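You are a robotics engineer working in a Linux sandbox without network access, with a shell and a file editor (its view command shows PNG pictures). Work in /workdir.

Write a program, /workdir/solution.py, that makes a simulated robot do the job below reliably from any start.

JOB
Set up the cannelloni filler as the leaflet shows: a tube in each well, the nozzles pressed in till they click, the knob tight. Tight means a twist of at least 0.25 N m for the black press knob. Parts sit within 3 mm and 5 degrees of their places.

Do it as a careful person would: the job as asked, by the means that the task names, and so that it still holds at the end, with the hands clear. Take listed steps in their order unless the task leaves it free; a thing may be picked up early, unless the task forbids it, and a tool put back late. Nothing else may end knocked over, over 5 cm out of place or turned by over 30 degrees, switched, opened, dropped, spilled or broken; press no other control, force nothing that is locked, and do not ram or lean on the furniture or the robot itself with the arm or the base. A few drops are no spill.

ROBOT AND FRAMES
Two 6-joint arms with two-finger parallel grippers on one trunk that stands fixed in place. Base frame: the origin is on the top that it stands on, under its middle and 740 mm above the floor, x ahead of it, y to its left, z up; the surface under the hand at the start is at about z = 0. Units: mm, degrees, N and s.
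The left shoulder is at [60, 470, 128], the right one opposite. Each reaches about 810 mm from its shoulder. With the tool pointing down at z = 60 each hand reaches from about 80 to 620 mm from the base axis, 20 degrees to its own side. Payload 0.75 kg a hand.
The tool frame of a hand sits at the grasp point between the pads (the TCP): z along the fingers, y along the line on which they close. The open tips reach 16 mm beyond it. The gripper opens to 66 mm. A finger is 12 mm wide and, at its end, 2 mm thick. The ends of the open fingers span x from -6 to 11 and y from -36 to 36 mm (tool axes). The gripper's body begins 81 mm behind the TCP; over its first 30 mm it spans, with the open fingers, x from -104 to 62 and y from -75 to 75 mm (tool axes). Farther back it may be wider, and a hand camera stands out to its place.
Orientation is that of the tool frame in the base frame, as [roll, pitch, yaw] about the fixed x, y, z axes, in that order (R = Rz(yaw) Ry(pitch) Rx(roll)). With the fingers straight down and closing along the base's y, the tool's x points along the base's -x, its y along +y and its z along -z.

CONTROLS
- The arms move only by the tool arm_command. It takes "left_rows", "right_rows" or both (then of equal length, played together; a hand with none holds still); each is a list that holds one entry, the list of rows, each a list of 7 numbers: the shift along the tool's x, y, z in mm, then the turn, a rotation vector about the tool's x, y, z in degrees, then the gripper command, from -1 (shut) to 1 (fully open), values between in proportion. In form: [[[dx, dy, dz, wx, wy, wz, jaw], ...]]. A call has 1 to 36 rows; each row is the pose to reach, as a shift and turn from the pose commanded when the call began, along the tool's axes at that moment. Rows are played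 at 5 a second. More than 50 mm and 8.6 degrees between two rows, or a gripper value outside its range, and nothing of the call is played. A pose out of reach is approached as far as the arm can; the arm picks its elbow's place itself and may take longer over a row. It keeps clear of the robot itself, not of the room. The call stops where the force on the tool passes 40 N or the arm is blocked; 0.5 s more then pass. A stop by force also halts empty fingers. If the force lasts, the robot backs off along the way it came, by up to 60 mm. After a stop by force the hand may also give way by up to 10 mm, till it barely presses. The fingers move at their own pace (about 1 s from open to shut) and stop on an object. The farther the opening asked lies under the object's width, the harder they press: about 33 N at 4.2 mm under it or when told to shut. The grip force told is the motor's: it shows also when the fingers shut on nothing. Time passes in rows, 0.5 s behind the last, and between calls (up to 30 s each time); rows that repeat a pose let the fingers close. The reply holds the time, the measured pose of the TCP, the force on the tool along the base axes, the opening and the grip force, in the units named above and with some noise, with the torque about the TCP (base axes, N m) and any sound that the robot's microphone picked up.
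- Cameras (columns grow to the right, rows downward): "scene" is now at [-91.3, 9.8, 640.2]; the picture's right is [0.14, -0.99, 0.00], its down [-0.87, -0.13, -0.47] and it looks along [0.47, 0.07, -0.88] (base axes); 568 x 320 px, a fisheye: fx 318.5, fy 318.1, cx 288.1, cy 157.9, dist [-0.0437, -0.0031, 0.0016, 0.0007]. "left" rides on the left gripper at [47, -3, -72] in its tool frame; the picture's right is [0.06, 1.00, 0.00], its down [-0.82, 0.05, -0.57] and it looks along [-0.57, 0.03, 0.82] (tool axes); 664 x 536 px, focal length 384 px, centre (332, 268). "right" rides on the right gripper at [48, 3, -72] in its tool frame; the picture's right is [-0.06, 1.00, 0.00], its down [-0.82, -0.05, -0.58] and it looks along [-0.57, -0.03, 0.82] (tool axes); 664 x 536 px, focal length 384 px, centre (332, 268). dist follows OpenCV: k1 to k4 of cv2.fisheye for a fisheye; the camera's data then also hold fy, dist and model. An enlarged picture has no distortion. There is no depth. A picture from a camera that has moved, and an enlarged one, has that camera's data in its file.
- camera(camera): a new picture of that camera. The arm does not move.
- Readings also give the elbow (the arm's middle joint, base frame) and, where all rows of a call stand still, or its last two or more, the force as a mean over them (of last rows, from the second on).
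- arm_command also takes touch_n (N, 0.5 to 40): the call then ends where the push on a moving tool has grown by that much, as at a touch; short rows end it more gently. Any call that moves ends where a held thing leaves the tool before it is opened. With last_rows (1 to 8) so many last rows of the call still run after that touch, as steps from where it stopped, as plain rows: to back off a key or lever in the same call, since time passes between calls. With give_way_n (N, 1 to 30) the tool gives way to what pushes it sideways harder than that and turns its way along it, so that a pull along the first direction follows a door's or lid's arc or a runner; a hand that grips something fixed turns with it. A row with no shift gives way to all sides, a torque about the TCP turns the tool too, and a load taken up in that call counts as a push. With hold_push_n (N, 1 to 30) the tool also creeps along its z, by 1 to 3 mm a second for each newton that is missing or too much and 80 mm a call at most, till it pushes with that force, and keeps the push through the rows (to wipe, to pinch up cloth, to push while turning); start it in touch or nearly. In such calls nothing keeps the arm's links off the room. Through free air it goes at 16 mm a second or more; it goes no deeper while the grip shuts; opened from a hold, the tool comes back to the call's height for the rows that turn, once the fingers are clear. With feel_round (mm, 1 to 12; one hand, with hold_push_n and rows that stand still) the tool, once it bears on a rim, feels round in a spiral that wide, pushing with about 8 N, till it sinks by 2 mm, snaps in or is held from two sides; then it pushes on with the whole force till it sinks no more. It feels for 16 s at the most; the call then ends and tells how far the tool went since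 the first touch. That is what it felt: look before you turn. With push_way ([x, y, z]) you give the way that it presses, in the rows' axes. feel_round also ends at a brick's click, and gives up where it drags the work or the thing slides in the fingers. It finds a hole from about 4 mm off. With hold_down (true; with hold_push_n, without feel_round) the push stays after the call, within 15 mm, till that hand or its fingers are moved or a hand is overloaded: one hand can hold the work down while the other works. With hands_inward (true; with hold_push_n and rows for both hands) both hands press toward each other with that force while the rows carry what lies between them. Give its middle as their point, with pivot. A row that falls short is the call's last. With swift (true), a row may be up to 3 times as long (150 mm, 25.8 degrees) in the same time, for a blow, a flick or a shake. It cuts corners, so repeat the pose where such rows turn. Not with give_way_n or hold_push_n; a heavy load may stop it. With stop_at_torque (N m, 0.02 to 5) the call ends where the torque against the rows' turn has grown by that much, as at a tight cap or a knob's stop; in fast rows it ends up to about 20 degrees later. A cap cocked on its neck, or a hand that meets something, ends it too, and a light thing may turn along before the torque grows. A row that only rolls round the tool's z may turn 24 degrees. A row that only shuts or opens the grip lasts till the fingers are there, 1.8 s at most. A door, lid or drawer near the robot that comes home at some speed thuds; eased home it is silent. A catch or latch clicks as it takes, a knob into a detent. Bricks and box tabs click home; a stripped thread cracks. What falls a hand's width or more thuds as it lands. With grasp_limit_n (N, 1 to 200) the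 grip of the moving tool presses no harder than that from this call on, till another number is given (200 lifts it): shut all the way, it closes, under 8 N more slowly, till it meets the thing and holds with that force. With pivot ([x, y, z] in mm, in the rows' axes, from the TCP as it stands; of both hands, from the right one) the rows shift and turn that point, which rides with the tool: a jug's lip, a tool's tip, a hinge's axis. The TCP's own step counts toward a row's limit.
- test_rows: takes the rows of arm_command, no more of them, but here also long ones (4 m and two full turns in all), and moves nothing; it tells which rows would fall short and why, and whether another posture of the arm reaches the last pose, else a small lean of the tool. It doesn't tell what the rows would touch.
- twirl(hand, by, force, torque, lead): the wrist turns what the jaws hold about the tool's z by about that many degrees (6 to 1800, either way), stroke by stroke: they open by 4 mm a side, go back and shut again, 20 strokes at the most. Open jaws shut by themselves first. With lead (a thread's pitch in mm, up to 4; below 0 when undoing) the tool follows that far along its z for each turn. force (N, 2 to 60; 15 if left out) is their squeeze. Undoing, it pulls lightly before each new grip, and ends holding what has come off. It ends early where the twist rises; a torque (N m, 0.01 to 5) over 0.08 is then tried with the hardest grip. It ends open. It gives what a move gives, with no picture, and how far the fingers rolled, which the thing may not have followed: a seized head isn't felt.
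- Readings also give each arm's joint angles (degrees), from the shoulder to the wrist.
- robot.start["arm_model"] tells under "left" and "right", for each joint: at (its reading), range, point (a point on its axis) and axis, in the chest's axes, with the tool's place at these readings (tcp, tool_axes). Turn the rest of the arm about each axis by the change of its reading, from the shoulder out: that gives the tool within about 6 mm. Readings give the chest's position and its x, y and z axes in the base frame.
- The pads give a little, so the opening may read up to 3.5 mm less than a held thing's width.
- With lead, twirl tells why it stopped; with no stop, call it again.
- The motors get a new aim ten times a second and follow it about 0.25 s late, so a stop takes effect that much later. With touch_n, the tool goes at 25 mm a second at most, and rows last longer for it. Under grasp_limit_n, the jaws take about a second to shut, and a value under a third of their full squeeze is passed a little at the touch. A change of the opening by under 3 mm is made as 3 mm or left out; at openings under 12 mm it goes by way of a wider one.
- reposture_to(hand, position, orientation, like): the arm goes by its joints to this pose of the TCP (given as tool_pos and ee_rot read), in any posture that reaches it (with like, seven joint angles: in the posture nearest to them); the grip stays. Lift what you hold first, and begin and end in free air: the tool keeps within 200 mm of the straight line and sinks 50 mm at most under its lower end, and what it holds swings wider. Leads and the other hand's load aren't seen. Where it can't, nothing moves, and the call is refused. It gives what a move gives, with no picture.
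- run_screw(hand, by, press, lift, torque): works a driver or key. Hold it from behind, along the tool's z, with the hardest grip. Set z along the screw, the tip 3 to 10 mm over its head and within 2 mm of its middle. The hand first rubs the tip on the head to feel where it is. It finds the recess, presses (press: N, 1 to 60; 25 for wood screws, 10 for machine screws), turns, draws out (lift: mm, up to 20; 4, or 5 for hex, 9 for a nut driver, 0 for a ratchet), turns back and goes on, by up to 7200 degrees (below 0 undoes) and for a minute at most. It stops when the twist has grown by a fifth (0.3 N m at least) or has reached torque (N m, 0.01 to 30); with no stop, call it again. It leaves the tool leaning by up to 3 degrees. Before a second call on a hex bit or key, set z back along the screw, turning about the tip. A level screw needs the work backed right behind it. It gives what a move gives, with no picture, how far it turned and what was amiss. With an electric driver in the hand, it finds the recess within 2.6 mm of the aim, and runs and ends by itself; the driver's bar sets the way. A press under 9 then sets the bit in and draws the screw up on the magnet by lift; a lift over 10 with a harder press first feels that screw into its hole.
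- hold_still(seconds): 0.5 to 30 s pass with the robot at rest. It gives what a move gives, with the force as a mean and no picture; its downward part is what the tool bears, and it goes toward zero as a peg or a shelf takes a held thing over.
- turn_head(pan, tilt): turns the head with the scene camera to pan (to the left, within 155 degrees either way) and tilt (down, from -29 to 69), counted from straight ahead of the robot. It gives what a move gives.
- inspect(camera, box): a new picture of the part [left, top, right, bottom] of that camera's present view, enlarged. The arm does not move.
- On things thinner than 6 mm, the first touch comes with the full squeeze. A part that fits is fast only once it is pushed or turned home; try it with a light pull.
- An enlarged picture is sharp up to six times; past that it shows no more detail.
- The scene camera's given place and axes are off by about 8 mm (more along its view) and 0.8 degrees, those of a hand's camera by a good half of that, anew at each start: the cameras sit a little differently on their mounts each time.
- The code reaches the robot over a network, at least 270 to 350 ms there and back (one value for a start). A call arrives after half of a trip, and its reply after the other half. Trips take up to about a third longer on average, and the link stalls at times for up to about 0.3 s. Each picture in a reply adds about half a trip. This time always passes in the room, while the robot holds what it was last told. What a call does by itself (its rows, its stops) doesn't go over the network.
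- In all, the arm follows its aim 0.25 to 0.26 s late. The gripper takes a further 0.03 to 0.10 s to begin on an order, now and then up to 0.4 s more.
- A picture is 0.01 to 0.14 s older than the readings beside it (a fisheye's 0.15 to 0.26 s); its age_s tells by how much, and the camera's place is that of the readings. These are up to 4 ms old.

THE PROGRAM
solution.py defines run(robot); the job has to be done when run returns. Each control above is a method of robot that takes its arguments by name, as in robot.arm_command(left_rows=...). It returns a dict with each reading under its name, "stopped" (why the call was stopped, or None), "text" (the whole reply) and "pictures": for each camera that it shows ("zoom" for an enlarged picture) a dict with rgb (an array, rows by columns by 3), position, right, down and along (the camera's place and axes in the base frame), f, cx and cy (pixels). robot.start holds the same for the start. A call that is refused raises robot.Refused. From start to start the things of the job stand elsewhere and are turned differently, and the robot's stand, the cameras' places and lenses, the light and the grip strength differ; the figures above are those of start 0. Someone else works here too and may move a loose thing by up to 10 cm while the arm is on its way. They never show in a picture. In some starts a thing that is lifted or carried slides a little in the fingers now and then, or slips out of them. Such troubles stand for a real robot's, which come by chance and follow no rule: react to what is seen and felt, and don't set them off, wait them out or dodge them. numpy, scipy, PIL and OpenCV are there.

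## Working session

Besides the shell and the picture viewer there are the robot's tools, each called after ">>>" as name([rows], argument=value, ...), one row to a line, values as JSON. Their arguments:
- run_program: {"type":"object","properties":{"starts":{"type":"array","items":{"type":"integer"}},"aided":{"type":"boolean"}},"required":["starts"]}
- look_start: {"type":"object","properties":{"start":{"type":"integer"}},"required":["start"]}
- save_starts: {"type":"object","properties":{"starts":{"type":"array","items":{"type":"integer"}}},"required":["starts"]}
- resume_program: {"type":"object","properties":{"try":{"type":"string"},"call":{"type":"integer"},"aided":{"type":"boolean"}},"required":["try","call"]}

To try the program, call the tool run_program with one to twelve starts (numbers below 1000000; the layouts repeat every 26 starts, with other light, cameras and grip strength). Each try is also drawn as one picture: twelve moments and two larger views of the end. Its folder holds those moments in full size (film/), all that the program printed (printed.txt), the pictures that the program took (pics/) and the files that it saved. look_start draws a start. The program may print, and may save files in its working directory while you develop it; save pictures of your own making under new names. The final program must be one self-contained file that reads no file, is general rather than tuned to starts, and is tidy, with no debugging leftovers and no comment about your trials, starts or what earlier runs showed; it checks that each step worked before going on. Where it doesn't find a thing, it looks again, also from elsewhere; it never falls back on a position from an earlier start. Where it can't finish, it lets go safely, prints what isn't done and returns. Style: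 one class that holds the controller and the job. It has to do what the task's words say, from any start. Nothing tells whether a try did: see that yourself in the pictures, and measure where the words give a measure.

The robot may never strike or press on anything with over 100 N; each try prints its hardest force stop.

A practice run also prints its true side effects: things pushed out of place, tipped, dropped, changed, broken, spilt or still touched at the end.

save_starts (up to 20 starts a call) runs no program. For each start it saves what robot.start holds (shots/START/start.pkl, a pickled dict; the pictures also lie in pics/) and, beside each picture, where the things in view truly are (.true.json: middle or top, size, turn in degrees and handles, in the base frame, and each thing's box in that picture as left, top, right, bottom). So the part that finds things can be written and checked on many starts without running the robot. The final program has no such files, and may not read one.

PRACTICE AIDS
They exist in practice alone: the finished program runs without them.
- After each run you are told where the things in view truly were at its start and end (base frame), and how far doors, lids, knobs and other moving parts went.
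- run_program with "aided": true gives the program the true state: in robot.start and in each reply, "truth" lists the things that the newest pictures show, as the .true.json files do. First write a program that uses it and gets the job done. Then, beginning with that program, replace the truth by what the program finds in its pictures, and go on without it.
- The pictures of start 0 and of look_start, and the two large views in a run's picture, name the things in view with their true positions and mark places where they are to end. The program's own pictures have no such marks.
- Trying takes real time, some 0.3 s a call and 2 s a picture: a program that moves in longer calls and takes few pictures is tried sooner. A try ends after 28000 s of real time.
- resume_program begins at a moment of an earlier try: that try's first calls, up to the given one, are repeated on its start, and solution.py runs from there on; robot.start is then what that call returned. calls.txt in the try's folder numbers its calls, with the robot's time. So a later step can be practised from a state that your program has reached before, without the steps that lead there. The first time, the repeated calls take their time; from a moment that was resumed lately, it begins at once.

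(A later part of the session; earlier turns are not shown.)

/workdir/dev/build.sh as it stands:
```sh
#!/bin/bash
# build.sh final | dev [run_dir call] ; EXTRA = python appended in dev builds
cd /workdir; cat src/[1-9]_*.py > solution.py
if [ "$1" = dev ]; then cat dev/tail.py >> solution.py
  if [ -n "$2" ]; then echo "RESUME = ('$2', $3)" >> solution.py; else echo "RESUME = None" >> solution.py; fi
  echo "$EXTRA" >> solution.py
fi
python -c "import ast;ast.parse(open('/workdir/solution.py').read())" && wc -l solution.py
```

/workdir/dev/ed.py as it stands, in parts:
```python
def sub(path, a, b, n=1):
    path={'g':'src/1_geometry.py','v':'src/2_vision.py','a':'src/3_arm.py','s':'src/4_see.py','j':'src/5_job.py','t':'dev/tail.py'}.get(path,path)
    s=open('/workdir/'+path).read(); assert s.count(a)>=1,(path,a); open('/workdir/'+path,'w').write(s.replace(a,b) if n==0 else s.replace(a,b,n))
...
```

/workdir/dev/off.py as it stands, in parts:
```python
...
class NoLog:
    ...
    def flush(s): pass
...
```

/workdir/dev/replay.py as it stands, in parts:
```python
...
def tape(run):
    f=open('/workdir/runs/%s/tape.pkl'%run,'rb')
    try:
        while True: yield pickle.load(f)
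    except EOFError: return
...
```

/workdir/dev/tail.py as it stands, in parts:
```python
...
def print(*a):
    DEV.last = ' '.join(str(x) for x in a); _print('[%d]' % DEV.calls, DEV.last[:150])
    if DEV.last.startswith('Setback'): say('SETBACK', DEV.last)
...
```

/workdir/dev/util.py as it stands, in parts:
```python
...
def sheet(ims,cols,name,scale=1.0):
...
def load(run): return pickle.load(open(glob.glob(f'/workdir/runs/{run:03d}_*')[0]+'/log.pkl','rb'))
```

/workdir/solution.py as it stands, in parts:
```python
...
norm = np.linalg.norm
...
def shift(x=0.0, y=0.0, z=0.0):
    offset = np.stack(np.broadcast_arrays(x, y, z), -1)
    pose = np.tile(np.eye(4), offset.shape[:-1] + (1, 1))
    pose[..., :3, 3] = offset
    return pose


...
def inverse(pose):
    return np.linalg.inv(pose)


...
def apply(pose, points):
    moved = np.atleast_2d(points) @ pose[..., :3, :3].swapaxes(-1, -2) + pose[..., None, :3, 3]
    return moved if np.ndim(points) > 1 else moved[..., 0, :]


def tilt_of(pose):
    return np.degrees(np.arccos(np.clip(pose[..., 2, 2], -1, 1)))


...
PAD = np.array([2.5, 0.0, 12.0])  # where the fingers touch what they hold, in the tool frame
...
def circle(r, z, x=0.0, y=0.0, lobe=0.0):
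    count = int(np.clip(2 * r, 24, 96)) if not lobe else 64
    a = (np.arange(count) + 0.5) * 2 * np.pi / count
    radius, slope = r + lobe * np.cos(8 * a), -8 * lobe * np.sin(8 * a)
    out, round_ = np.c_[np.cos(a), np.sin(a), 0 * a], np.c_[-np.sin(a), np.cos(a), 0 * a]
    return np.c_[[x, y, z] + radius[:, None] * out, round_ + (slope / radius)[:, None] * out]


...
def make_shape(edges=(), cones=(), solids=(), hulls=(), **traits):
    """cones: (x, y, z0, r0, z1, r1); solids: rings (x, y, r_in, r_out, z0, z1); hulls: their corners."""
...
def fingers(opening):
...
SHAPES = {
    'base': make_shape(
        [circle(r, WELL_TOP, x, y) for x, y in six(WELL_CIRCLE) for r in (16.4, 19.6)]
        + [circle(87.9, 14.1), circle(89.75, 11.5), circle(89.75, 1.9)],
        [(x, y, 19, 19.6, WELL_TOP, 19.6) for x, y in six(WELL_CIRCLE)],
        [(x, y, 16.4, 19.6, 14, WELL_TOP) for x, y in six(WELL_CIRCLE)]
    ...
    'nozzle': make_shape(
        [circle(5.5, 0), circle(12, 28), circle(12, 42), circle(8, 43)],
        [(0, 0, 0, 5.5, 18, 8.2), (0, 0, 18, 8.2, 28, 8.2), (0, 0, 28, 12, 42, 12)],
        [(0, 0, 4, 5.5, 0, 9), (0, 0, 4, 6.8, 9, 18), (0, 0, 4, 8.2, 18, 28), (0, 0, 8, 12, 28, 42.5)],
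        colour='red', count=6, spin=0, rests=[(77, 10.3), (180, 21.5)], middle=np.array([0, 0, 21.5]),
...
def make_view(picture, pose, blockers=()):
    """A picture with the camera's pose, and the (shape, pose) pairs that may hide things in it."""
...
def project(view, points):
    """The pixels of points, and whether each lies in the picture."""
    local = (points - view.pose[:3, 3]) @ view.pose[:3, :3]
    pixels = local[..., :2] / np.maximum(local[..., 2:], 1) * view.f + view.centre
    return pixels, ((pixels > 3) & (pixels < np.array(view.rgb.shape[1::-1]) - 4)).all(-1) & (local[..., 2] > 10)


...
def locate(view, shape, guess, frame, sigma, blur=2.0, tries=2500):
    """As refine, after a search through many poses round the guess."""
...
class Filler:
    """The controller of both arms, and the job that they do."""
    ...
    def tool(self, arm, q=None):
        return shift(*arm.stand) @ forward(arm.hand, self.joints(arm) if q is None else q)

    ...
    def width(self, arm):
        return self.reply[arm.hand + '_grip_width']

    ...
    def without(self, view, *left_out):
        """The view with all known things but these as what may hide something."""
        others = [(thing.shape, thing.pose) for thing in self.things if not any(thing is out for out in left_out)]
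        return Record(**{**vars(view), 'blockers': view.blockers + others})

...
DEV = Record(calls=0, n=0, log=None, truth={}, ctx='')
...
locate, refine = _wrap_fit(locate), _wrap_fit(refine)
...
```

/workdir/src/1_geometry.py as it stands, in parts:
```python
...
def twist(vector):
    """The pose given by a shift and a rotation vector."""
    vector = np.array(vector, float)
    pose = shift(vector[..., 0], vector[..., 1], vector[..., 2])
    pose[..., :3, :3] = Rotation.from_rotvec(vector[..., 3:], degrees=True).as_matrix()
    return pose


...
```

View /workdir/v/ov.png

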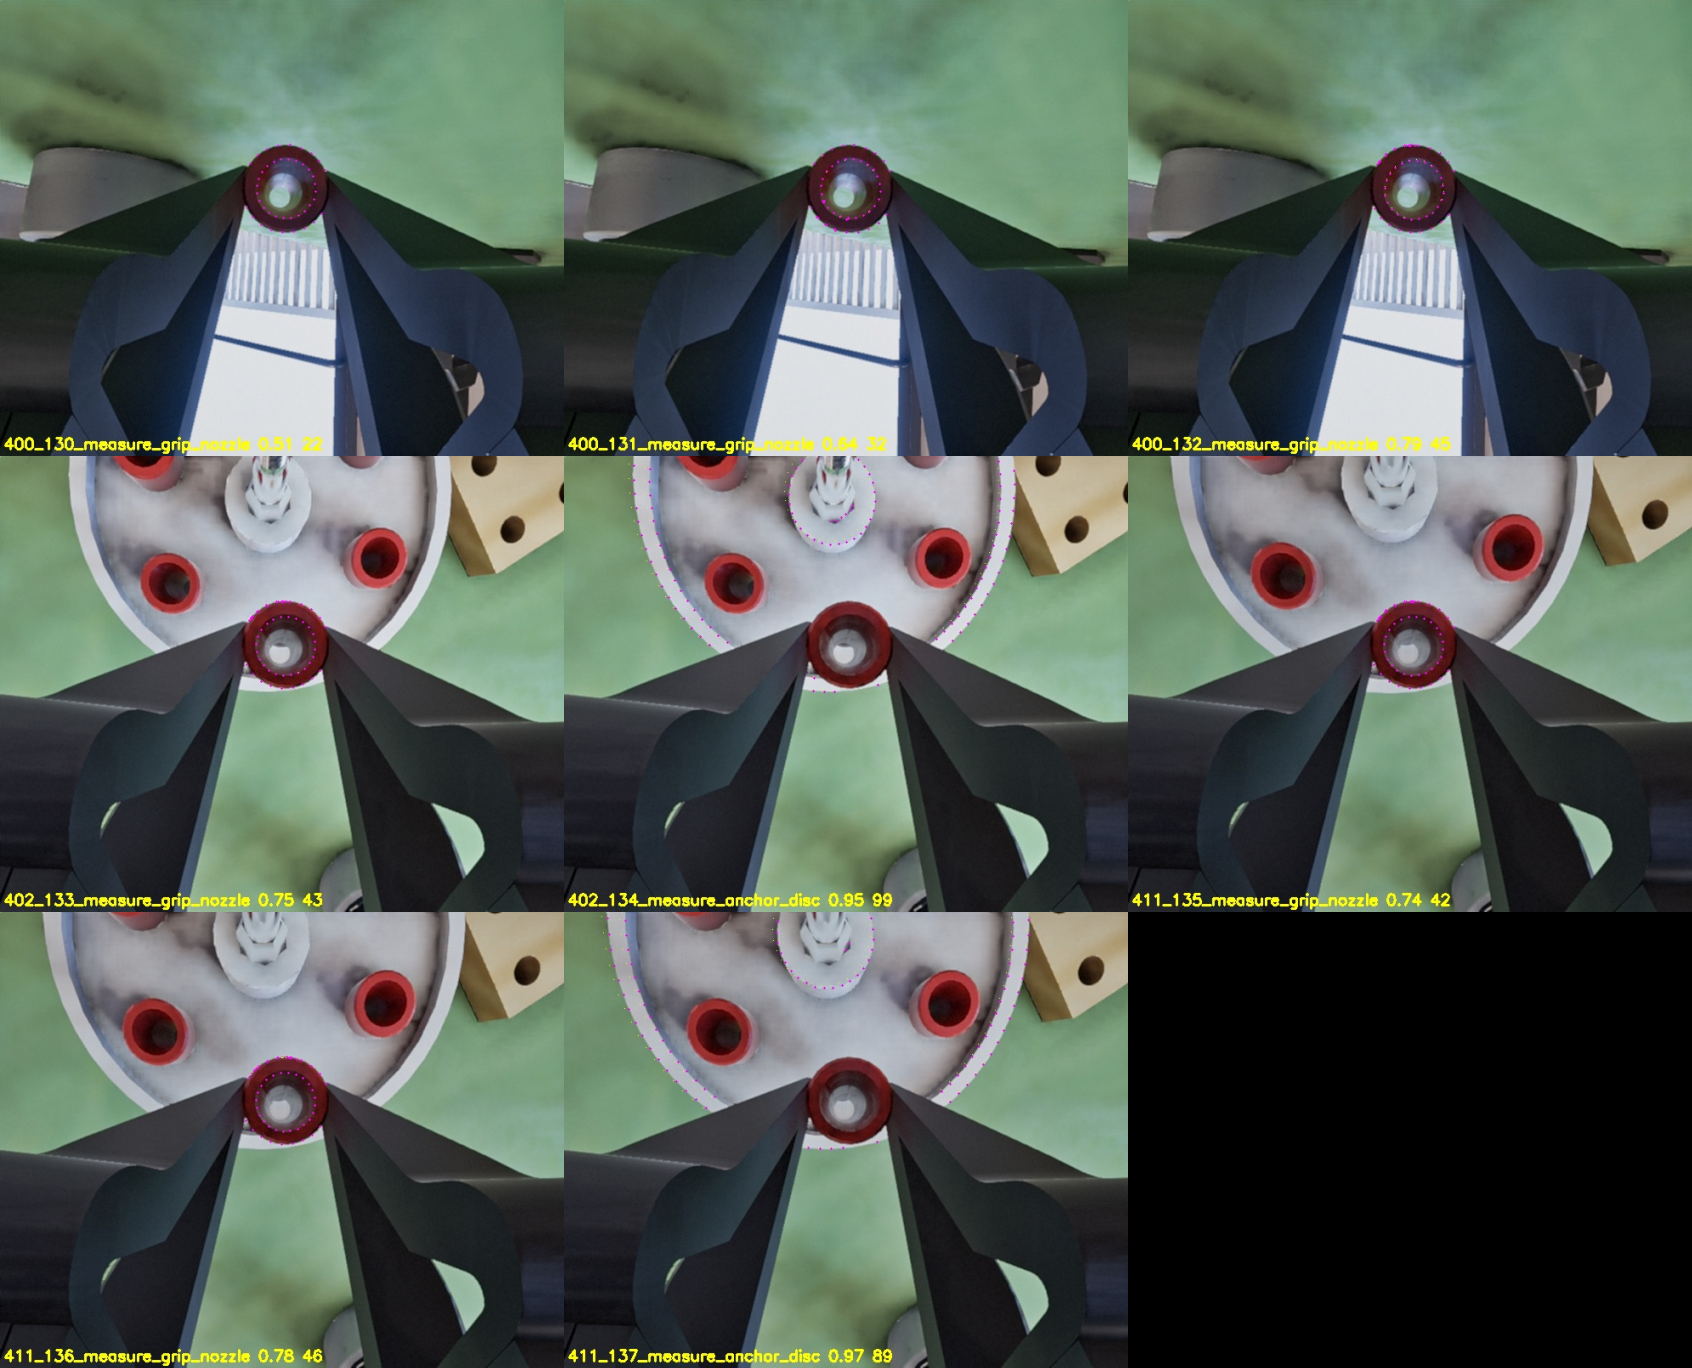

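```bash
cd /workdir && cat dev/off.py dev/replay.py dev/ed.py dev/ov.py; python - <<'E'
import sys; sys.path.insert(0,'dev')
from replay import tape
t=tape('022_start3')
print(type(t), len(t))
for e in t[1:]:
    if e[0] in (400,402,411,417):
        for x in e[3].get('truth') or []:
            if 'nozzle' in x['name'] or 'disc' in x['name']: print(e[0], x)
E
```

```text
"offline job from a checkpoint"
import sys,pickle,glob; sys.path[:0]=['/workdir/dev','/workdir']
from replay import tape
from solution import *
import solution
class NoLog:
    def write(s,x): print(x,end='')
    def flush(s): pass
DEV.log=NoLog()
def load(run,call=None):
    call=call or max(int(p.split('/')[-1][:-4]) for p in glob.glob('/workdir/runs/%s/ck/*'%run))
    T=tape(run); start=next(T); reply=start
    for n,nm,k,r in T:
        if n<=call and 'left_tool_pos' in r: reply=r
    job=Filler(Record(start=reply))
    vars(job).update(pickle.load(open('/workdir/runs/%s/ck/%d.pkl'%(run,call),'rb')))
    for t in job.things: t.shape=SHAPES[t.kind]
    return job
"replay.py run_dir [upto]: runs the current dev build against the recorded replies, in /tmp/replay"
import sys,pickle,os,shutil
def tape(run):
    f=open('/workdir/runs/%s/tape.pkl'%run,'rb')
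    try:
        while True: yield pickle.load(f)
    except EOFError: return
if __name__=='__main__':
    T=tape(sys.argv[1])
    class R:
        start=next(T);Refused=type('Refused',(Exception,),{})
        def __getattr__(s,name):
            def call(**kw):
                n,nm,k,r=next(T)
                if nm!=name or (len(sys.argv)>2 and n>int(sys.argv[2])): print('diverged/ended at',n,nm,name);sys.stdout.flush();os._exit(0)
                return r
            return call
    shutil.rmtree('/tmp/replay',ignore_errors=True);os.makedirs('/tmp/replay');os.chdir('/tmp/replay');sys.path.insert(0,'/workdir')
    import solution;solution.run(R())
def sub(path, a, b, n=1):
    path={'g':'src/1_geometry.py','v':'src/2_vision.py','a':'src/3_arm.py','s':'src/4_see.py','j':'src/5_job.py','t':'dev/tail.py'}.get(path,path)
    s=open('/workdir/'+path).read(); assert s.count(a)>=1,(path,a); open('/workdir/'+path,'w').write(s.replace(a,b) if n==0 else s.replace(a,b,n))
def method(path, name, text):
    "replace a method (or top-level function) whole"
    import re
    path={'g':'src/1_geometry.py','v':'src/2_vision.py','a':'src/3_arm.py','s':'src/4_see.py','j':'src/5_job.py','t':'dev/tail.py'}.get(path,path)
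    s=open('/workdir/'+path).read()
    m=re.search(r'^(    |)def %s\(.*\n(?:(?:\1 .*|)\n)*'%name,s,re.M); assert m,name
    tail=m.group(0)[len(m.group(0).rstrip('\n')):]
    open('/workdir/'+path,'w').write(s[:m.start()]+(text.strip('\n')+tail if text.strip() else '')+s[m.end():])
"ov.py run cols scale pattern...: contact sheet of overlays"
import sys,glob; sys.path.insert(0,'/workdir/dev')
from util import *
d=sys.argv[1] if sys.argv[1].startswith('/') else '/workdir/runs/'+sys.argv[1]
fs=[f for p in sys.argv[4:] for f in sorted(glob.glob(d+'/ov/'+p+'*'))]
print(len(fs))
sheet([np.array(Image.open(f)) for f in fs],int(sys.argv[2]),'ov',float(sys.argv[3]))Traceback (most recent call last):
  File "<stdin>", line 4, in <module>
TypeError: object of type 'generator' has no len()
```

```bash
cd /workdir && python - <<'E'
import sys; sys.path.insert(0,'dev')
from replay import tape
t=tape('022_start3'); next(t)
for e in t:
    if e[0] in (400,402,411,417):
        for x in e[3].get('truth') or []:
            if 'nozzle' in x['name'] or 'disc' in x['name']: print(e[0], x)
E
```

```text
400 {'name': 'white nozzle disc', 'centre': [325.0, -90.0, 125.0], 'size': [156.0, 156.0, 30.0], 'yaw': -26.0, 'tilt': 0, 'foot_top_z': [109.0, 140.0]}
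400 {'name': 'red nozzle', 'centre': [328.0, -140.0, 112.0], 'size': [24.0, 24.0, 43.0], 'yaw': -72.0, 'tilt': 0, 'foot_top_z': [90.0, 133.0]}
400 {'name': 'red nozzle', 'centre': [370.0, -112.0, 112.0], 'size': [24.0, 24.0, 43.0], 'yaw': -69.0, 'tilt': 0, 'foot_top_z': [90.0, 133.0]}
400 {'name': 'red nozzle', 'centre': [284.0, -118.0, 111.0], 'size': [24.0, 24.0, 43.0], 'yaw': -148.0, 'tilt': 0, 'foot_top_z': [90.0, 133.0]}
400 {'name': 'red nozzle', 'centre': [141.0, 2.0, 34.0], 'size': [24.0, 24.0, 43.0], 'yaw': -174.0, 'tilt': 77, 'foot_top_z': [16.0, 52.0]}
400 {'name': 'red nozzle', 'centre': [322.0, -40.0, 111.0], 'size': [24.0, 24.0, 43.0], 'yaw': 79.0, 'tilt': 0, 'foot_top_z': [90.0, 133.0]}
400 {'name': 'red nozzle', 'centre': [367.0, -62.0, 112.0], 'size': [24.0, 24.0, 43.0], 'yaw': 88.0, 'tilt': 0, 'foot_top_z': [90.0, 133.0]}
402 {'name': 'white nozzle disc', 'centre': [325.0, -90.0, 125.0], 'size': [156.0, 156.0, 30.0], 'yaw': -26.0, 'tilt': 0, 'foot_top_z': [109.0, 140.0]}
402 {'name': 'red nozzle', 'centre': [328.0, -140.0, 112.0], 'size': [24.0, 24.0, 43.0], 'yaw': -72.0, 'tilt': 0, 'foot_top_z': [90.0, 133.0]}
402 {'name': 'red nozzle', 'centre': [370.0, -112.0, 112.0], 'size': [24.0, 24.0, 43.0], 'yaw': -69.0, 'tilt': 0, 'foot_top_z': [90.0, 133.0]}
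402 {'name': 'red nozzle', 'centre': [284.0, -118.0, 111.0], 'size': [24.0, 24.0, 43.0], 'yaw': -148.0, 'tilt': 0, 'foot_top_z': [90.0, 133.0]}
402 {'name': 'red nozzle', 'centre': [279.0, -64.0, 164.0], 'size': [24.0, 24.0, 43.0], 'yaw': 133.0, 'tilt': 11, 'foot_top_z': [140.0, 188.0]}
402 {'name': 'red nozzle', 'centre': [322.0, -40.0, 111.0], 'size': [24.0, 24.0, 43.0], 'yaw': 79.0, 'tilt': 0, 'foot_top_z': [90.0, 133.0]}
402 {'name': 'red nozzle', 'centre': [367.0, -62.0, 112.0], 'size': [24.0, 24.0, 43.0], 'yaw': 88.0, 'tilt': 0, 'foot_top_z': [90.0, 133.0]}
411 {'name': 'white nozzle disc', 'centre': [325.0, -90.0, 125.0], 'size': [156.0, 156.0, 30.0], 'yaw': -27.0, 'tilt': 0, 'foot_top_z': [110.0, 140.0]}
411 {'name': 'red nozzle', 'centre': [328.0, -140.0, 111.0], 'size': [24.0, 24.0, 43.0], 'yaw': -72.0, 'tilt': 0, 'foot_top_z': [90.0, 133.0]}
411 {'name': 'red nozzle', 'centre': [370.0, -113.0, 111.0], 'size': [24.0, 24.0, 43.0], 'yaw': -70.0, 'tilt': 0, 'foot_top_z': [90.0, 133.0]}
411 {'name': 'red nozzle', 'centre': [283.0, -117.0, 111.0], 'size': [24.0, 24.0, 43.0], 'yaw': -148.0, 'tilt': 0, 'foot_top_z': [90.0, 133.0]}
411 {'name': 'red nozzle', 'centre': [277.0, -65.0, 154.0], 'size': [24.0, 24.0, 43.0], 'yaw': 132.0, 'tilt': 13, 'foot_top_z': [129.0, 178.0]}
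411 {'name': 'red nozzle', 'centre': [323.0, -40.0, 111.0], 'size': [24.0, 24.0, 43.0], 'yaw': 78.0, 'tilt': 0, 'foot_top_z': [90.0, 133.0]}
411 {'name': 'red nozzle', 'centre': [367.0, -63.0, 111.0], 'size': [24.0, 24.0, 43.0], 'yaw': 88.0, 'tilt': 0, 'foot_top_z': [90.0, 133.0]}
417 {'name': 'white nozzle disc', 'centre': [325.0, -90.0, 125.0], 'size': [156.0, 156.0, 30.0], 'yaw': -28.0, 'tilt': 0, 'foot_top_z': [110.0, 140.0]}
417 {'name': 'red nozzle', 'centre': [327.0, -140.0, 111.0], 'size': [24.0, 24.0, 43.0], 'yaw': -73.0, 'tilt': 0, 'foot_top_z': [90.0, 133.0]}
417 {'name': 'red nozzle', 'centre': [370.0, -113.0, 111.0], 'size': [24.0, 24.0, 43.0], 'yaw': -70.0, 'tilt': 0, 'foot_top_z': [90.0, 133.0]}
417 {'name': 'red nozzle', 'centre': [283.0, -117.0, 111.0], 'size': [24.0, 24.0, 43.0], 'yaw': -149.0, 'tilt': 0, 'foot_top_z': [90.0, 133.0]}
417 {'name': 'red nozzle', 'centre': [278.0, -64.0, 152.0], 'size': [24.0, 24.0, 43.0], 'yaw': 132.0, 'tilt': 13, 'foot_top_z': [128.0, 176.0]}
417 {'name': 'red nozzle', 'centre': [323.0, -40.0, 111.0], 'size': [24.0, 24.0, 43.0], 'yaw': 77.0, 'tilt': 0, 'foot_top_z': [90.0, 133.0]}
417 {'name': 'red nozzle', 'centre': [368.0, -63.0, 111.0], 'size': [24.0, 24.0, 43.0], 'yaw': 87.0, 'tilt': 0, 'foot_top_z': [90.0, 133.0]}
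```

```bash
cd /workdir && cat > dev/cases.py <<'E'
"cases.py run: replays a run with the current dev build and stores the measure_grip cases in /tmp/cases/<run>.pkl"
import sys,pickle,os,shutil
sys.path[:0]=['/workdir/dev','/workdir']
from replay import tape
run=sys.argv[1]; T=tape(run); cases=[]
def done():
    os.makedirs('/tmp/cases',exist_ok=True); pickle.dump(cases,open('/tmp/cases/%s.pkl'%run,'wb')); print(run,len(cases)); sys.stdout.flush(); os._exit(0)
class R:
    start=next(T);Refused=type('Refused',(Exception,),{})
    def __getattr__(s,name):
        def call(**kw):
            try: n,nm,k,r=next(T)
            except StopIteration: done()
            if nm!=name: print('diverged',n); done()
            return r
        return call
d='/tmp/replay_'+run; shutil.rmtree(d,ignore_errors=True);os.makedirs(d);os.chdir(d)
import solution as S
mg=S.Filler.measure_grip
def measure_grip(self,arm,view):
    t=arm.held; v=self.without(view,t)
    c=dict(call=S.DEV.calls,kind=t.kind,rgb=v.rgb,f=v.f,centre=v.centre,pose=v.pose,guess=t.pose,tool=self.tool(arm),truth=S.DEV.truth,width=self.width(arm),hand=arm.hand,
           things=[(o.kind,o.pose) for o in self.things if o is not t])
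    r=mg(self,arm,view); c['result']=t.pose; cases.append(c); return r
S.Filler.measure_grip=measure_grip
S.run(R()); done()
E
bash dev/build.sh dev; nproc; for s in 0 3 5 7; do OMP_NUM_THREADS=1 timeout 550 python dev/cases.py 022_start$s > /tmp/cases_$s.txt 2>&1 & done; wait; tail -n 2 /tmp/cases_*.txt
```

```text
1661 solution.py
2
==> /tmp/cases_0.txt <==
[570] placed 17 cpu 69 wall 129
022_start0 52

==> /tmp/cases_3.txt <==
[911] placed 13 cpu 86 wall 147
022_start3 115

==> /tmp/cases_5.txt <==
[552] placed 17 cpu 67 wall 124
022_start5 52

==> /tmp/cases_7.txt <==
[288] Setback: the nozzle is not where it was.
022_start7 30
```

```bash
cd /workdir && cat dev/util.py | head -40; cat > /tmp/t1.py <<'E'
import sys,pickle; sys.path[:0]=['/workdir/dev','/workdir']
from util import *
from solution import *
ims=[]
for run in ('022_start0','022_start3','022_start5'):
    last=None
    for c in pickle.load(open('/tmp/cases/%s.pkl'%run,'rb')):
        if c['kind']!='nozzle' or c['call']>420: continue
        g=inverse(c['result'])@c['tool']; t=180-tilt_of(g)
        v=Record(pose=c['pose'],f=c['f'],centre=c['centre'],rgb=c['rgb'])
        u=project(v,apply(c['result'],[0,0,30.]))[0].astype(int)
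        tr=min([x for x in c['truth'] if 'red nozzle' in x['name']],key=lambda x:norm(x['centre']-apply(c['result'],[0,0,21.5])))
        print(run,c['call'],'grip tilt %.0f'%t,'tilt est %.1f guess %.1f true %d'%(tilt_of(c['result']),tilt_of(c['guess']),tr['tilt']),apply(c['result'],[0,0,21.5])-tr['centre'])
        if t<60:
            im=(255*(c['rgb'][u[1]-70:u[1]+70,u[0]-70:u[0]+70]/255.)**.6).astype(np.uint8)
            im=cv2.resize(im,None,fx=2,fy=2,interpolation=cv2.INTER_CUBIC); cv2.putText(im,'%s %d t%.0f'%(run[-1],c['call'],t),(3,15),0,.5,(255,255,0),1); ims.append(im)
sheet(ims[:30],6,'ov',1.0)
E
python /tmp/t1.py
```

```text
import numpy as np, cv2, pickle, glob, json
from PIL import Image
np.set_printoptions(precision=2,suppress=True,linewidth=200)
def sheet(ims,cols,name,scale=1.0):
    ims=[cv2.resize(i,None,fx=scale,fy=scale,interpolation=cv2.INTER_AREA if scale<1 else cv2.INTER_CUBIC) if scale!=1 else i for i in ims]
    H=max(i.shape[0] for i in ims);W=max(i.shape[1] for i in ims)
    rows=(len(ims)+cols-1)//cols
    out=np.zeros((H*rows,W*cols,3),np.uint8)
    for k,i in enumerate(ims):
        if i.ndim==2: i=np.dstack([i]*3)
        out[k//cols*H:k//cols*H+i.shape[0],k%cols*W:k%cols*W+i.shape[1]]=i
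    Image.fromarray(out).save('/workdir/v/'+name+'.png')
def load(run): return pickle.load(open(glob.glob(f'/workdir/runs/{run:03d}_*')[0]+'/log.pkl','rb'))
[0] 022_start0 238 grip tilt 33 tilt est 77.1 guess 76.9 true 77 [-6.2 -2.1 -2.1]
[0] 022_start0 240 grip tilt 33 tilt est 0.2 guess 0.3 true 0 [-5.7 -2.  -1.3]
[0] 022_start0 262 grip tilt 33 tilt est 77.4 guess 77.3 true 77 [-8.1 -0.8 -0.1]
[0] 022_start0 265 grip tilt 33 tilt est 0.6 guess 0.3 true 0 [-5.4 -1.5 -0.8]
[0] 022_start0 295 grip tilt 38 tilt est 75.3 guess 76.1 true 76 [-5.1 -1.  -1. ]
[0] 022_start0 297 grip tilt 37 tilt est 0.9 guess 0.3 true 1 [-5.2 -1.4 -0.8]
[0] 022_start0 318 grip tilt 45 tilt est 77.6 guess 77.3 true 77 [-7.6  0.1 -1.9]
[0] 022_start0 320 grip tilt 45 tilt est 0.4 guess 0.3 true 1 [-5.4 -1.4  1.2]
[0] 022_start0 339 grip tilt 52 tilt est 76.7 guess 76.5 true 76 [-6.4 -0.9  0.6]
[0] 022_start0 341 grip tilt 52 tilt est 0.6 guess 0.5 true 1 [-4.  -1.8  2.4]
[0] 022_start0 363 grip tilt 90 tilt est 77.1 guess 77.2 true 78 [-5.8 -0.3 -1.7]
[0] 022_start0 365 grip tilt 90 tilt est 76.6 guess 76.7 true 77 [-5.4  1.   2.6]
[0] 022_start0 377 grip tilt 33 tilt est 77.1 guess 77.1 true 77 [-5.8 -1.5 -0.7]
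[0] 022_start0 379 grip tilt 33 tilt est 0.1 guess 0.1 true 1 [-6.  -0.9  0.5]
[0] 022_start3 215 grip tilt 45 tilt est 76.9 guess 76.9 true 77 [-3.8 -0.6 -1. ]
[0] 022_start3 218 grip tilt 45 tilt est 0.4 guess 0.3 true 0 [-2.2 -0.3 -0.2]
[0] 022_start3 237 grip tilt 34 tilt est 77.3 guess 76.8 true 77 [-1.  -0.2  2.9]
[0] 022_start3 239 grip tilt 34 tilt est 0.3 guess 0.4 true 1 [-1.5 -2.  -0.3]
[0] 022_start3 263 grip tilt 45 tilt est 77.0 guess 76.8 true 77 [-3.4 -1.1  0.4]
[0] 022_start3 265 grip tilt 45 tilt est 0.4 guess 0.3 true 1 [-1.2 -1.5 -1.5]
[0] 022_start3 285 grip tilt 76 tilt est 76.3 guess 76.6 true 77 [-1.3 -1.4  0.7]
[0] 022_start3 288 grip tilt 77 tilt est 77.0 guess 76.8 true 77 [-1.9 -2.1 -0.6]
[0] 022_start3 301 grip tilt 39 tilt est 77.5 guess 77.1 true 77 [-2.  -2.7 -0.1]
[0] 022_start3 304 grip tilt 36 tilt est 4.0 guess 0.2 true 1 [-3.1 -3.5  0.2]
[0] 022_start3 326 grip tilt 77 tilt est 76.8 guess 77.0 true 77 [-0.8 -1.2  0. ]
[0] 022_start3 329 grip tilt 77 tilt est 77.4 guess 77.2 true 78 [-2.3 -1.4 -1.4]
[0] 022_start3 340 grip tilt 21 tilt est 64.7 guess 77.1 true 77 [-0.7 -1.6 -4.9]
[0] 022_start3 343 grip tilt 21 tilt est 0.4 guess 0.3 true 12 [-3.4 -5.3  0.5]
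[0] 022_start3 353 grip tilt 21 tilt est 0.6 guess 0.5 true 17 [-3.3 -7.2 -2.1]
[0] 022_start3 359 grip tilt 23 tilt est 1.9 guess 0.2 true 22 [-3.7 -8.6 -0.8]
[0] 022_start3 364 grip tilt 36 tilt est 13.7 guess 0.9 true 21 [-3.5 -3.6 -2.2]
[0] 022_start3 386 grip tilt 77 tilt est 77.2 guess 76.8 true 77 [-0.5 -2.2  2.4]
[0] 022_start3 389 grip tilt 77 tilt est 76.6 guess 76.8 true 77 [-2.  -1.9 -2. ]
[0] 022_start3 400 grip tilt 21 tilt est 65.3 guess 77.1 true 77 [-1.6 -1.7 -4.3]
[0] 022_start3 402 grip tilt 21 tilt est 0.9 guess 0.8 true 11 [-0.2 -3.6 -1.4]
[0] 022_start3 411 grip tilt 20 tilt est 1.3 guess 0.7 true 13 [-0.3 -3.8 -2.7]
[0] 022_start3 417 grip tilt 20 tilt est 0.4 guess 0.5 true 13 [-0.3 -3.6 -1.7]
[0] 022_start5 214 grip tilt 39 tilt est 76.9 guess 76.7 true 77 [-0.3 -1.5  0.9]
[0] 022_start5 216 grip tilt 39 tilt est 0.5 guess 0.2 true 1 [-0.1 -0.4 -0. ]
[0] 022_start5 239 grip tilt 45 tilt est 76.9 guess 77.0 true 77 [-1.   0.4 -0.1]
[0] 022_start5 242 grip tilt 45 tilt est 0.2 guess 0.2 true 0 [-0.1 -0.2 -0.2]
[0] 022_start5 259 grip tilt 33 tilt est 77.1 guess 77.0 true 77 [-1.  -0.2  1. ]
[0] 022_start5 261 grip tilt 33 tilt est 0.2 guess 0.2 true 1 [ 0.5 -1.3  0.6]
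[0] 022_start5 279 grip tilt 77 tilt est 76.3 guess 76.3 true 77 [ 0.1 -0.1 -0.6]
[0] 022_start5 282 grip tilt 77 tilt est 76.7 guess 76.7 true 77 [ 0.4 -0.2  0.6]
[0] 022_start5 295 grip tilt 34 tilt est 78.4 guess 77.0 true 77 [-0.9 -2.4 -0. ]
[0] 022_start5 298 grip tilt 34 tilt est 0.5 guess 0.0 true 4 [-1.7 -0.6 -0.7]
[0] 022_start5 306 grip tilt 34 tilt est 0.5 guess 0.5 true 3 [-1.8  0.2 -1.3]
[0] 022_start5 326 grip tilt 90 tilt est 75.9 guess 76.1 true 76 [-0.5  0.4 -0.5]
[0] 022_start5 328 grip tilt 90 tilt est 77.5 guess 77.4 true 78 [0.3 0.  0.2]
[0] 022_start5 341 grip tilt 52 tilt est 76.9 guess 76.6 true 77 [ 0.3 -0.6 -1.4]
[0] 022_start5 343 grip tilt 52 tilt est 1.4 guess 0.2 true 2 [ 0.9 -0.3  0.5]
[0] 022_start5 363 grip tilt 77 tilt est 77.2 guess 77.0 true 77 [-0.4 -1.  -1.3]
[0] 022_start5 365 grip tilt 75 tilt est 75.1 guess 77.0 true 75 [-0.5 -0.8  0.6]
[0] 022_start5 378 grip tilt 33 tilt est 76.7 guess 77.0 true 77 [-1.4 -1.7 -0.2]
[0] 022_start5 380 grip tilt 33 tilt est 0.3 guess 0.2 true 0 [-0.4 -0.5 -1.5]
```

View /workdir/v/ov.png

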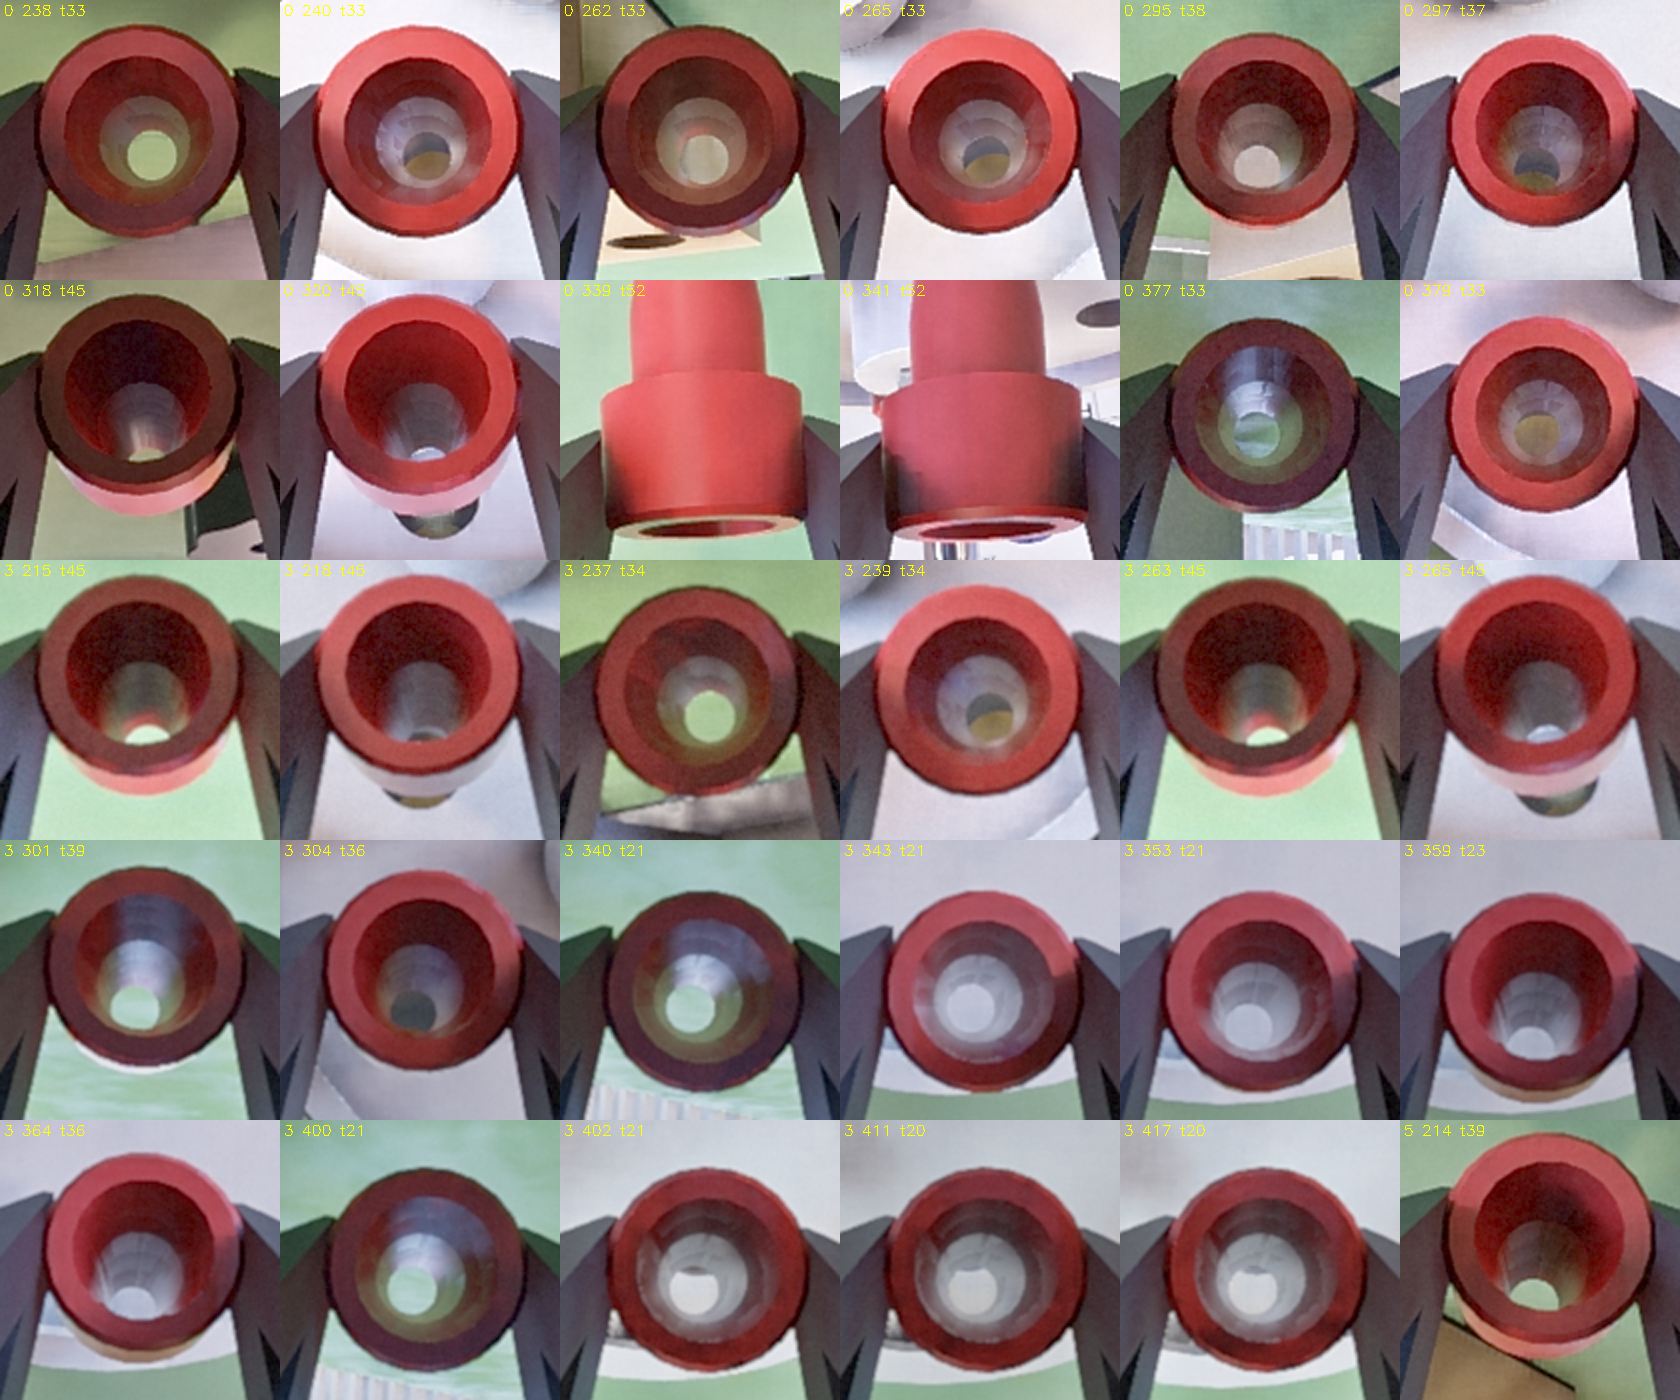

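```bash
cd /workdir && cat > /tmp/t2.py <<'E'
import sys,pickle; sys.path[:0]=['/workdir/dev','/workdir']
from util import *
import solution as S
from solution import *
print=S._print
refine=S.refine.__closure__[0].cell_contents
S.refine=refine
cs=[]
for run in ('022_start0','022_start3','022_start5','022_start7'):
    for c in pickle.load(open('/tmp/cases/%s.pkl'%run,'rb')):
        if c['kind']!='nozzle' or c['call']>420: continue
        g=inverse(c['result'])@c['tool']; t=180-tilt_of(g)
        if 30<t<40 and g[2,0]>0 or 30<t<40:
            v=make_view(dict(rgb=c['rgb'],f=c['f'],cx=c['centre'][0]+.5,cy=c['centre'][1]+.5),c['pose'],[(fingers(c['width']),c['tool'])])
            cs.append((c,v))
print(len(cs))
# radial gradient profile for circles at height z, centred by searching over the lean
def ring(v,pose,r,z):
    e=circle(r,z); p=apply(pose,e[:,:3]); q=apply(pose,circle(r+.15,z)[:,:3]); q0=apply(pose,circle(r-.15,z)[:,:3])
    a,b=(cv2.remap(v.image,project(v,x)[0][None].astype(np.float32),None,cv2.INTER_LINEAR)[0] for x in (q,q0))
    return np.minimum(norm(a-b,axis=1),15).mean()
rs=np.arange(3,12.6,.1)
for z in (0,10,14,18,22,28,42,43):
    prof=np.array([[ring(v,c['result'],r,z) for r in rs] for c,v in cs]).mean(0)
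    pk=[i for i in range(1,len(rs)-1) if prof[i]>prof[i-1] and prof[i]>=prof[i+1] and prof[i]>5]
    print(z,[(round(rs[i],1),round(prof[i],1)) for i in pk])
E
python /tmp/t2.py
```

```text
26Traceback (most recent call last):
  File "/tmp/t2.py", line 24, in <module>
    prof=np.array([[ring(v,c['result'],r,z) for r in rs] for c,v in cs]).mean(0)
                    ~~~~^^^^^^^^^^^^^^^^^^^
  File "/tmp/t2.py", line 21, in ring
    return np.minimum(norm(a-b,axis=1),15).mean()
                           ~^~
ValueError: operands could not be broadcast together with shapes (25,3) (24,3) 
```

```bash
cd /workdir && cat > /tmp/t2.py <<'E'
import sys,pickle; sys.path[:0]=['/workdir/dev','/workdir']
from util import *
import solution as S
from solution import *
print=S._print
refine=S.refine.__closure__[0].cell_contents; locate=S.locate.__closure__[0].cell_contents
S.refine=refine
cs=[]
for run in ('022_start0','022_start3','022_start5','022_start7'):
    for c in pickle.load(open('/tmp/cases/%s.pkl'%run,'rb')):
        if c['kind']!='nozzle' or c['call']>420: continue
        g=inverse(c['result'])@c['tool']; t=180-tilt_of(g)
        if 30<t<40:
            v=make_view(dict(rgb=c['rgb'],f=c['f'],cx=c['centre'][0]+.5,cy=c['centre'][1]+.5),c['pose'],[(fingers(c['width']),c['tool'])])
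            cs.append((c,v))
def shape(rt,rm,zm,ri,ro=12,zo=42):
    return make_shape([circle(5.5,0),circle(rt,0),circle(12, 28), circle(ro,zo), circle(ri, 43)]+([circle(rm,zm)] if rm else []),
        [(0, 0, 0, 5.5, 18, 8.2), (0, 0, 18, 8.2, 28, 8.2), (0, 0, 28, 12, 42, 12)],
        [(0, 0, 4.8, 5.5, 0, 9), (0, 0, 5.5, 6.8, 9, 18), (0, 0, 6.3, 8.2, 18, 28), (0, 0, 8.4, 12, 28, 42.5)])
def ev(*p):
    sh=shape(*p); r=[refine(v,sh,c['result'],c['tool']@shift(*PAD),[1.2,.7,1.2,1.5,2,1.5],reaches=(5,4,3,3,2,2,2)) for c,v in cs]
    return np.mean([f.share for f in r]),np.mean([f.count for f in r])
for rt in (3.7,3.9,4.1,4.3,4.5): print('rt',rt,ev(rt,0,0,8.4))
for ri in (8,8.2,8.4,8.6,8.8): print('ri',ri,ev(4.2,0,0,ri))
for zm in (14,18,22,25,28):
    print('zm',zm,[(rm,round(ev(4.2,rm,zm,8.4)[0],3)) for rm in (6,6.3,6.6,6.9,7.2)])
E
python /tmp/t2.py
```

```text
rt 3.7 (np.float64(0.8600603548754422), np.float64(72.23076923076923))
rt 3.9 (np.float64(0.8974972607479874), np.float64(75.92307692307692))
rt 4.1 (np.float64(0.9039775394752518), np.float64(75.88461538461539))
rt 4.3 (np.float64(0.8908084532081502), np.float64(74.53846153846153))
rt 4.5 (np.float64(0.8551469881743792), np.float64(70.73076923076923))
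ri 8 (np.float64(0.8220618028966924), np.float64(68.23076923076923))
ri 8.2 (np.float64(0.8903394059138772), np.float64(73.84615384615384))
ri 8.4 (np.float64(0.8964151714248169), np.float64(75.23076923076923))
ri 8.6 (np.float64(0.8352482668426873), np.float64(70.07692307692308))
ri 8.8 (np.float64(0.6316224018398103), np.float64(52.65384615384615))
zm 14 [(6, np.float64(0.896)), (6.3, np.float64(0.896)), (6.6, np.float64(0.884)), (6.9, np.float64(0.888)), (7.2, np.float64(0.878))]
zm 18 [(6, np.float64(0.823)), (6.3, np.float64(0.82)), (6.6, np.float64(0.825)), (6.9, np.float64(0.896)), (7.2, np.float64(0.896))]
zm 22 [(6, np.float64(0.817)), (6.3, np.float64(0.82)), (6.6, np.float64(0.842)), (6.9, np.float64(0.896)), (7.2, np.float64(0.896))]
zm 25 [(6, np.float64(0.847)), (6.3, np.float64(0.85)), (6.6, np.float64(0.839)), (6.9, np.float64(0.896)), (7.2, np.float64(0.896))]
zm 28 [(6, np.float64(0.882)), (6.3, np.float64(0.82)), (6.6, np.float64(0.729)), (6.9, np.float64(0.738)), (7.2, np.float64(0.746))]
```

```bash
cd /workdir && sed -i '/^for rt in/,$d' /tmp/t2.py && cat >> /tmp/t2.py <<'E'
print(ev(4.05,0,0,8.3))
for zm in (26,27,28,29):
    print('zm',zm,[(rm,np.round(ev(4.05,rm,zm,8.3),2)) for rm in (5.6,5.8,6,6.2)])
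for ro,zo in ((12,42),(11.9,42),(12,41.5),(11.8,42.5),(12.1,42),(12,43)): print(ro,zo,ev(4.05,0,0,8.3,ro,zo))
E
python /tmp/t2.py
```

```text
(np.float64(0.9030524765543315), np.float64(75.6923076923077))
zm 26 [(5.6, array([ 0.8, 84.2])), (5.8, array([ 0.8, 88.8])), (6, array([ 0.9, 94.2])), (6.2, array([ 0.9, 94.2]))]
zm 27 [(5.6, array([ 0.8, 83.9])), (5.8, array([ 0.9, 93.7])), (6, array([ 0.9, 95.3])), (6.2, array([ 0.9, 95. ]))]
zm 28 [(5.6, array([ 0.8, 86.2])), (5.8, array([ 0.9, 95.3])), (6, array([ 0.9, 95.8])), (6.2, array([ 0.9, 94.3]))]
zm 29 [(5.6, array([ 0.8, 90.6])), (5.8, array([ 0.9, 95. ])), (6, array([ 0.9, 95.7])), (6.2, array([ 0.8, 88. ]))]
12 42 (np.float64(0.9030524765543315), np.float64(75.6923076923077))
11.9 42 (np.float64(0.8955179372203834), np.float64(74.73076923076923))
12 41.5 (np.float64(0.9045388206273903), np.float64(75.61538461538461))
11.8 42.5 (np.float64(0.888662580349757), np.float64(74.92307692307692))
12.1 42 (np.float64(0.9064421197982344), np.float64(76.34615384615384))
12 43 (np.float64(0.8962371304180728), np.float64(75.26923076923077))
```

```bash
cd /workdir && python - <<'E'
import sys; sys.path.insert(0,'dev')
from ed import *
sub('g','''        [circle(5.5, 0), circle(12, 28), circle(12, 42), circle(8, 43)],''','''        [circle(5.5, 0), circle(4.05, 0), circle(6, 28), circle(12, 28), circle(12, 42), circle(8.3, 43)],''')
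sub('g','''[(0, 0, 4, 5.5, 0, 9), (0, 0, 4, 6.8, 9, 18), (0, 0, 4, 8.2, 18, 28), (0, 0, 8, 12, 28, 42.5)]''','''[(0, 0, 4.5, 5.5, 0, 9), (0, 0, 5.2, 6.8, 9, 18), (0, 0, 6, 8.2, 18, 28), (0, 0, 8.3, 12, 28, 42.5)]''')
E
bash dev/build.sh dev; cat > dev/gripcases.py <<'E'
import sys,pickle,glob; sys.path[:0]=['/workdir/dev','/workdir']
from util import *
import solution as S
from solution import *
print=S._print
S.refine=S.refine.__closure__[0].cell_contents; S.locate=S.locate.__closure__[0].cell_contents
NAMES=dict(nozzle='red nozzle',tube='tube',sleeve='sleeve',disc='disc',barrel='barrel',piston='piston',knob='knob')
def cases(kinds):
    for f in sorted(glob.glob('/tmp/cases/*.pkl')):
        for c in pickle.load(open(f,'rb')):
            if c['kind'] in kinds: c['run']=f[11:-4]; yield c
def measure(c,guess):
    v=make_view(dict(rgb=c['rgb'],f=c['f'],cx=c['centre'][0]+.5,cy=c['centre'][1]+.5),c['pose'],[(fingers(c['width']),c['tool'])])
    thing=Record(kind=c['kind'],shape=SHAPES[c['kind']],pose=guess); arm=Record(held=thing,grip=inverse(guess)@c['tool'])
    job=Record(tool=lambda arm:c['tool'],without=lambda v,t:Record(**{**vars(v),'blockers':v.blockers+[(SHAPES[k],p) for k,p in c['things']]}))
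    ok=Filler.measure_grip(job,arm,v); return ok,thing.pose
if __name__=='__main__':
    for c in cases(sys.argv[1].split(',')):
        if c['call']>460: continue
        mid=SHAPES[c['kind']].middle
        ok,p=measure(c,c['guess'])
        tr=min([x for x in c['truth'] if NAMES[c['kind']] in x['name']],key=lambda x:norm(x['centre']-apply(p,mid)))
        if abs(tilt_of(p)-tr['tilt'])>1.6 or not ok:
            print(c['run'],c['call'],ok,'tilt guess %.1f old %.1f new %.1f true %d'%(tilt_of(c['guess']),tilt_of(c['result']),tilt_of(p),tr['tilt']))
E
python dev/gripcases.py nozzle
```

```text
1661 solution.py
022_start3 353 True tilt guess 0.5 old 0.6 new 1.0 true 17
022_start3 359 False tilt guess 0.2 old 1.9 new 0.2 true 22
```

```bash
cd /workdir && cat > dev/sliptest.py <<'E'
from gripcases import *
import time
rng=np.random.default_rng(1)
for kind in sys.argv[1].split(','):
    res=[];t0=time.time();n=0
    cs=[c for c in cases([kind]) if c['call']<460 or c['run']!='022_start3']
    cs=[cs[i] for i in rng.permutation(len(cs))[:int(sys.argv[2])]]
    for c in cs:
        ok,ref=measure(c,c['result'])
        if c['run']=='022_start3' and 339<c['call']<365 or c['run']=='022_start3' and c['call']>399: continue
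        pads=c['tool']@shift(*PAD); row=[]
        for dx,rot in ((3,0),(7,0),(2,6),(3,12),(3,20)):
            a=rng.uniform(0,6.28); g=pads@twist([dx*np.cos(a),0,dx*np.sin(a),0,rot*rng.choice([-1,1]),0])@inverse(pads)@ref
            ok,p=measure(c,g); d=inverse(ref)@p; n+=1
            row.append(0 if norm(d[:3,3])<1.5 and tilt_of(d)<2 else (2 if ok else 1))
        res.append(row)
    res=np.array(res); print(kind,len(res),'right',(res==0).sum(0),'unsure',(res==1).sum(0),'WRONG',(res==2).sum(0),'%.2fs each'%((time.time()-t0)/n))
E
cd dev; (OMP_NUM_THREADS=1 python sliptest.py nozzle,disc,knob 36 &  OMP_NUM_THREADS=1 python sliptest.py tube,sleeve,barrel,piston 24; wait)
```

```text
nozzle 29 right [29 27 27 28 23] unsure [0 0 0 0 0] WRONG [0 2 2 1 6] 0.18s each
disc 12 right [12 12 12 12 12] unsure [0 0 0 0 0] WRONG [0 0 0 0 0] 0.24s each
knob 6 right [5 5 3 5 2] unsure [0 0 0 0 0] WRONG [1 1 3 1 4] 0.13s each
tube 24 right [16 16 13  3  1] unsure [0 0 0 0 0] WRONG [ 8  8 11 21 23] 0.20s each
sleeve 12 right [11 11  8  9  8] unsure [0 0 0 0 0] WRONG [1 1 4 3 4] 0.16s each
barrel 9 right [7 7 5 1 3] unsure [0 0 0 0 0] WRONG [2 2 4 8 6] 0.13s each
piston 6 right [6 6 6 6 6] unsure [0 0 0 0 0] WRONG [0 0 0 0 0] 0.18s each
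```

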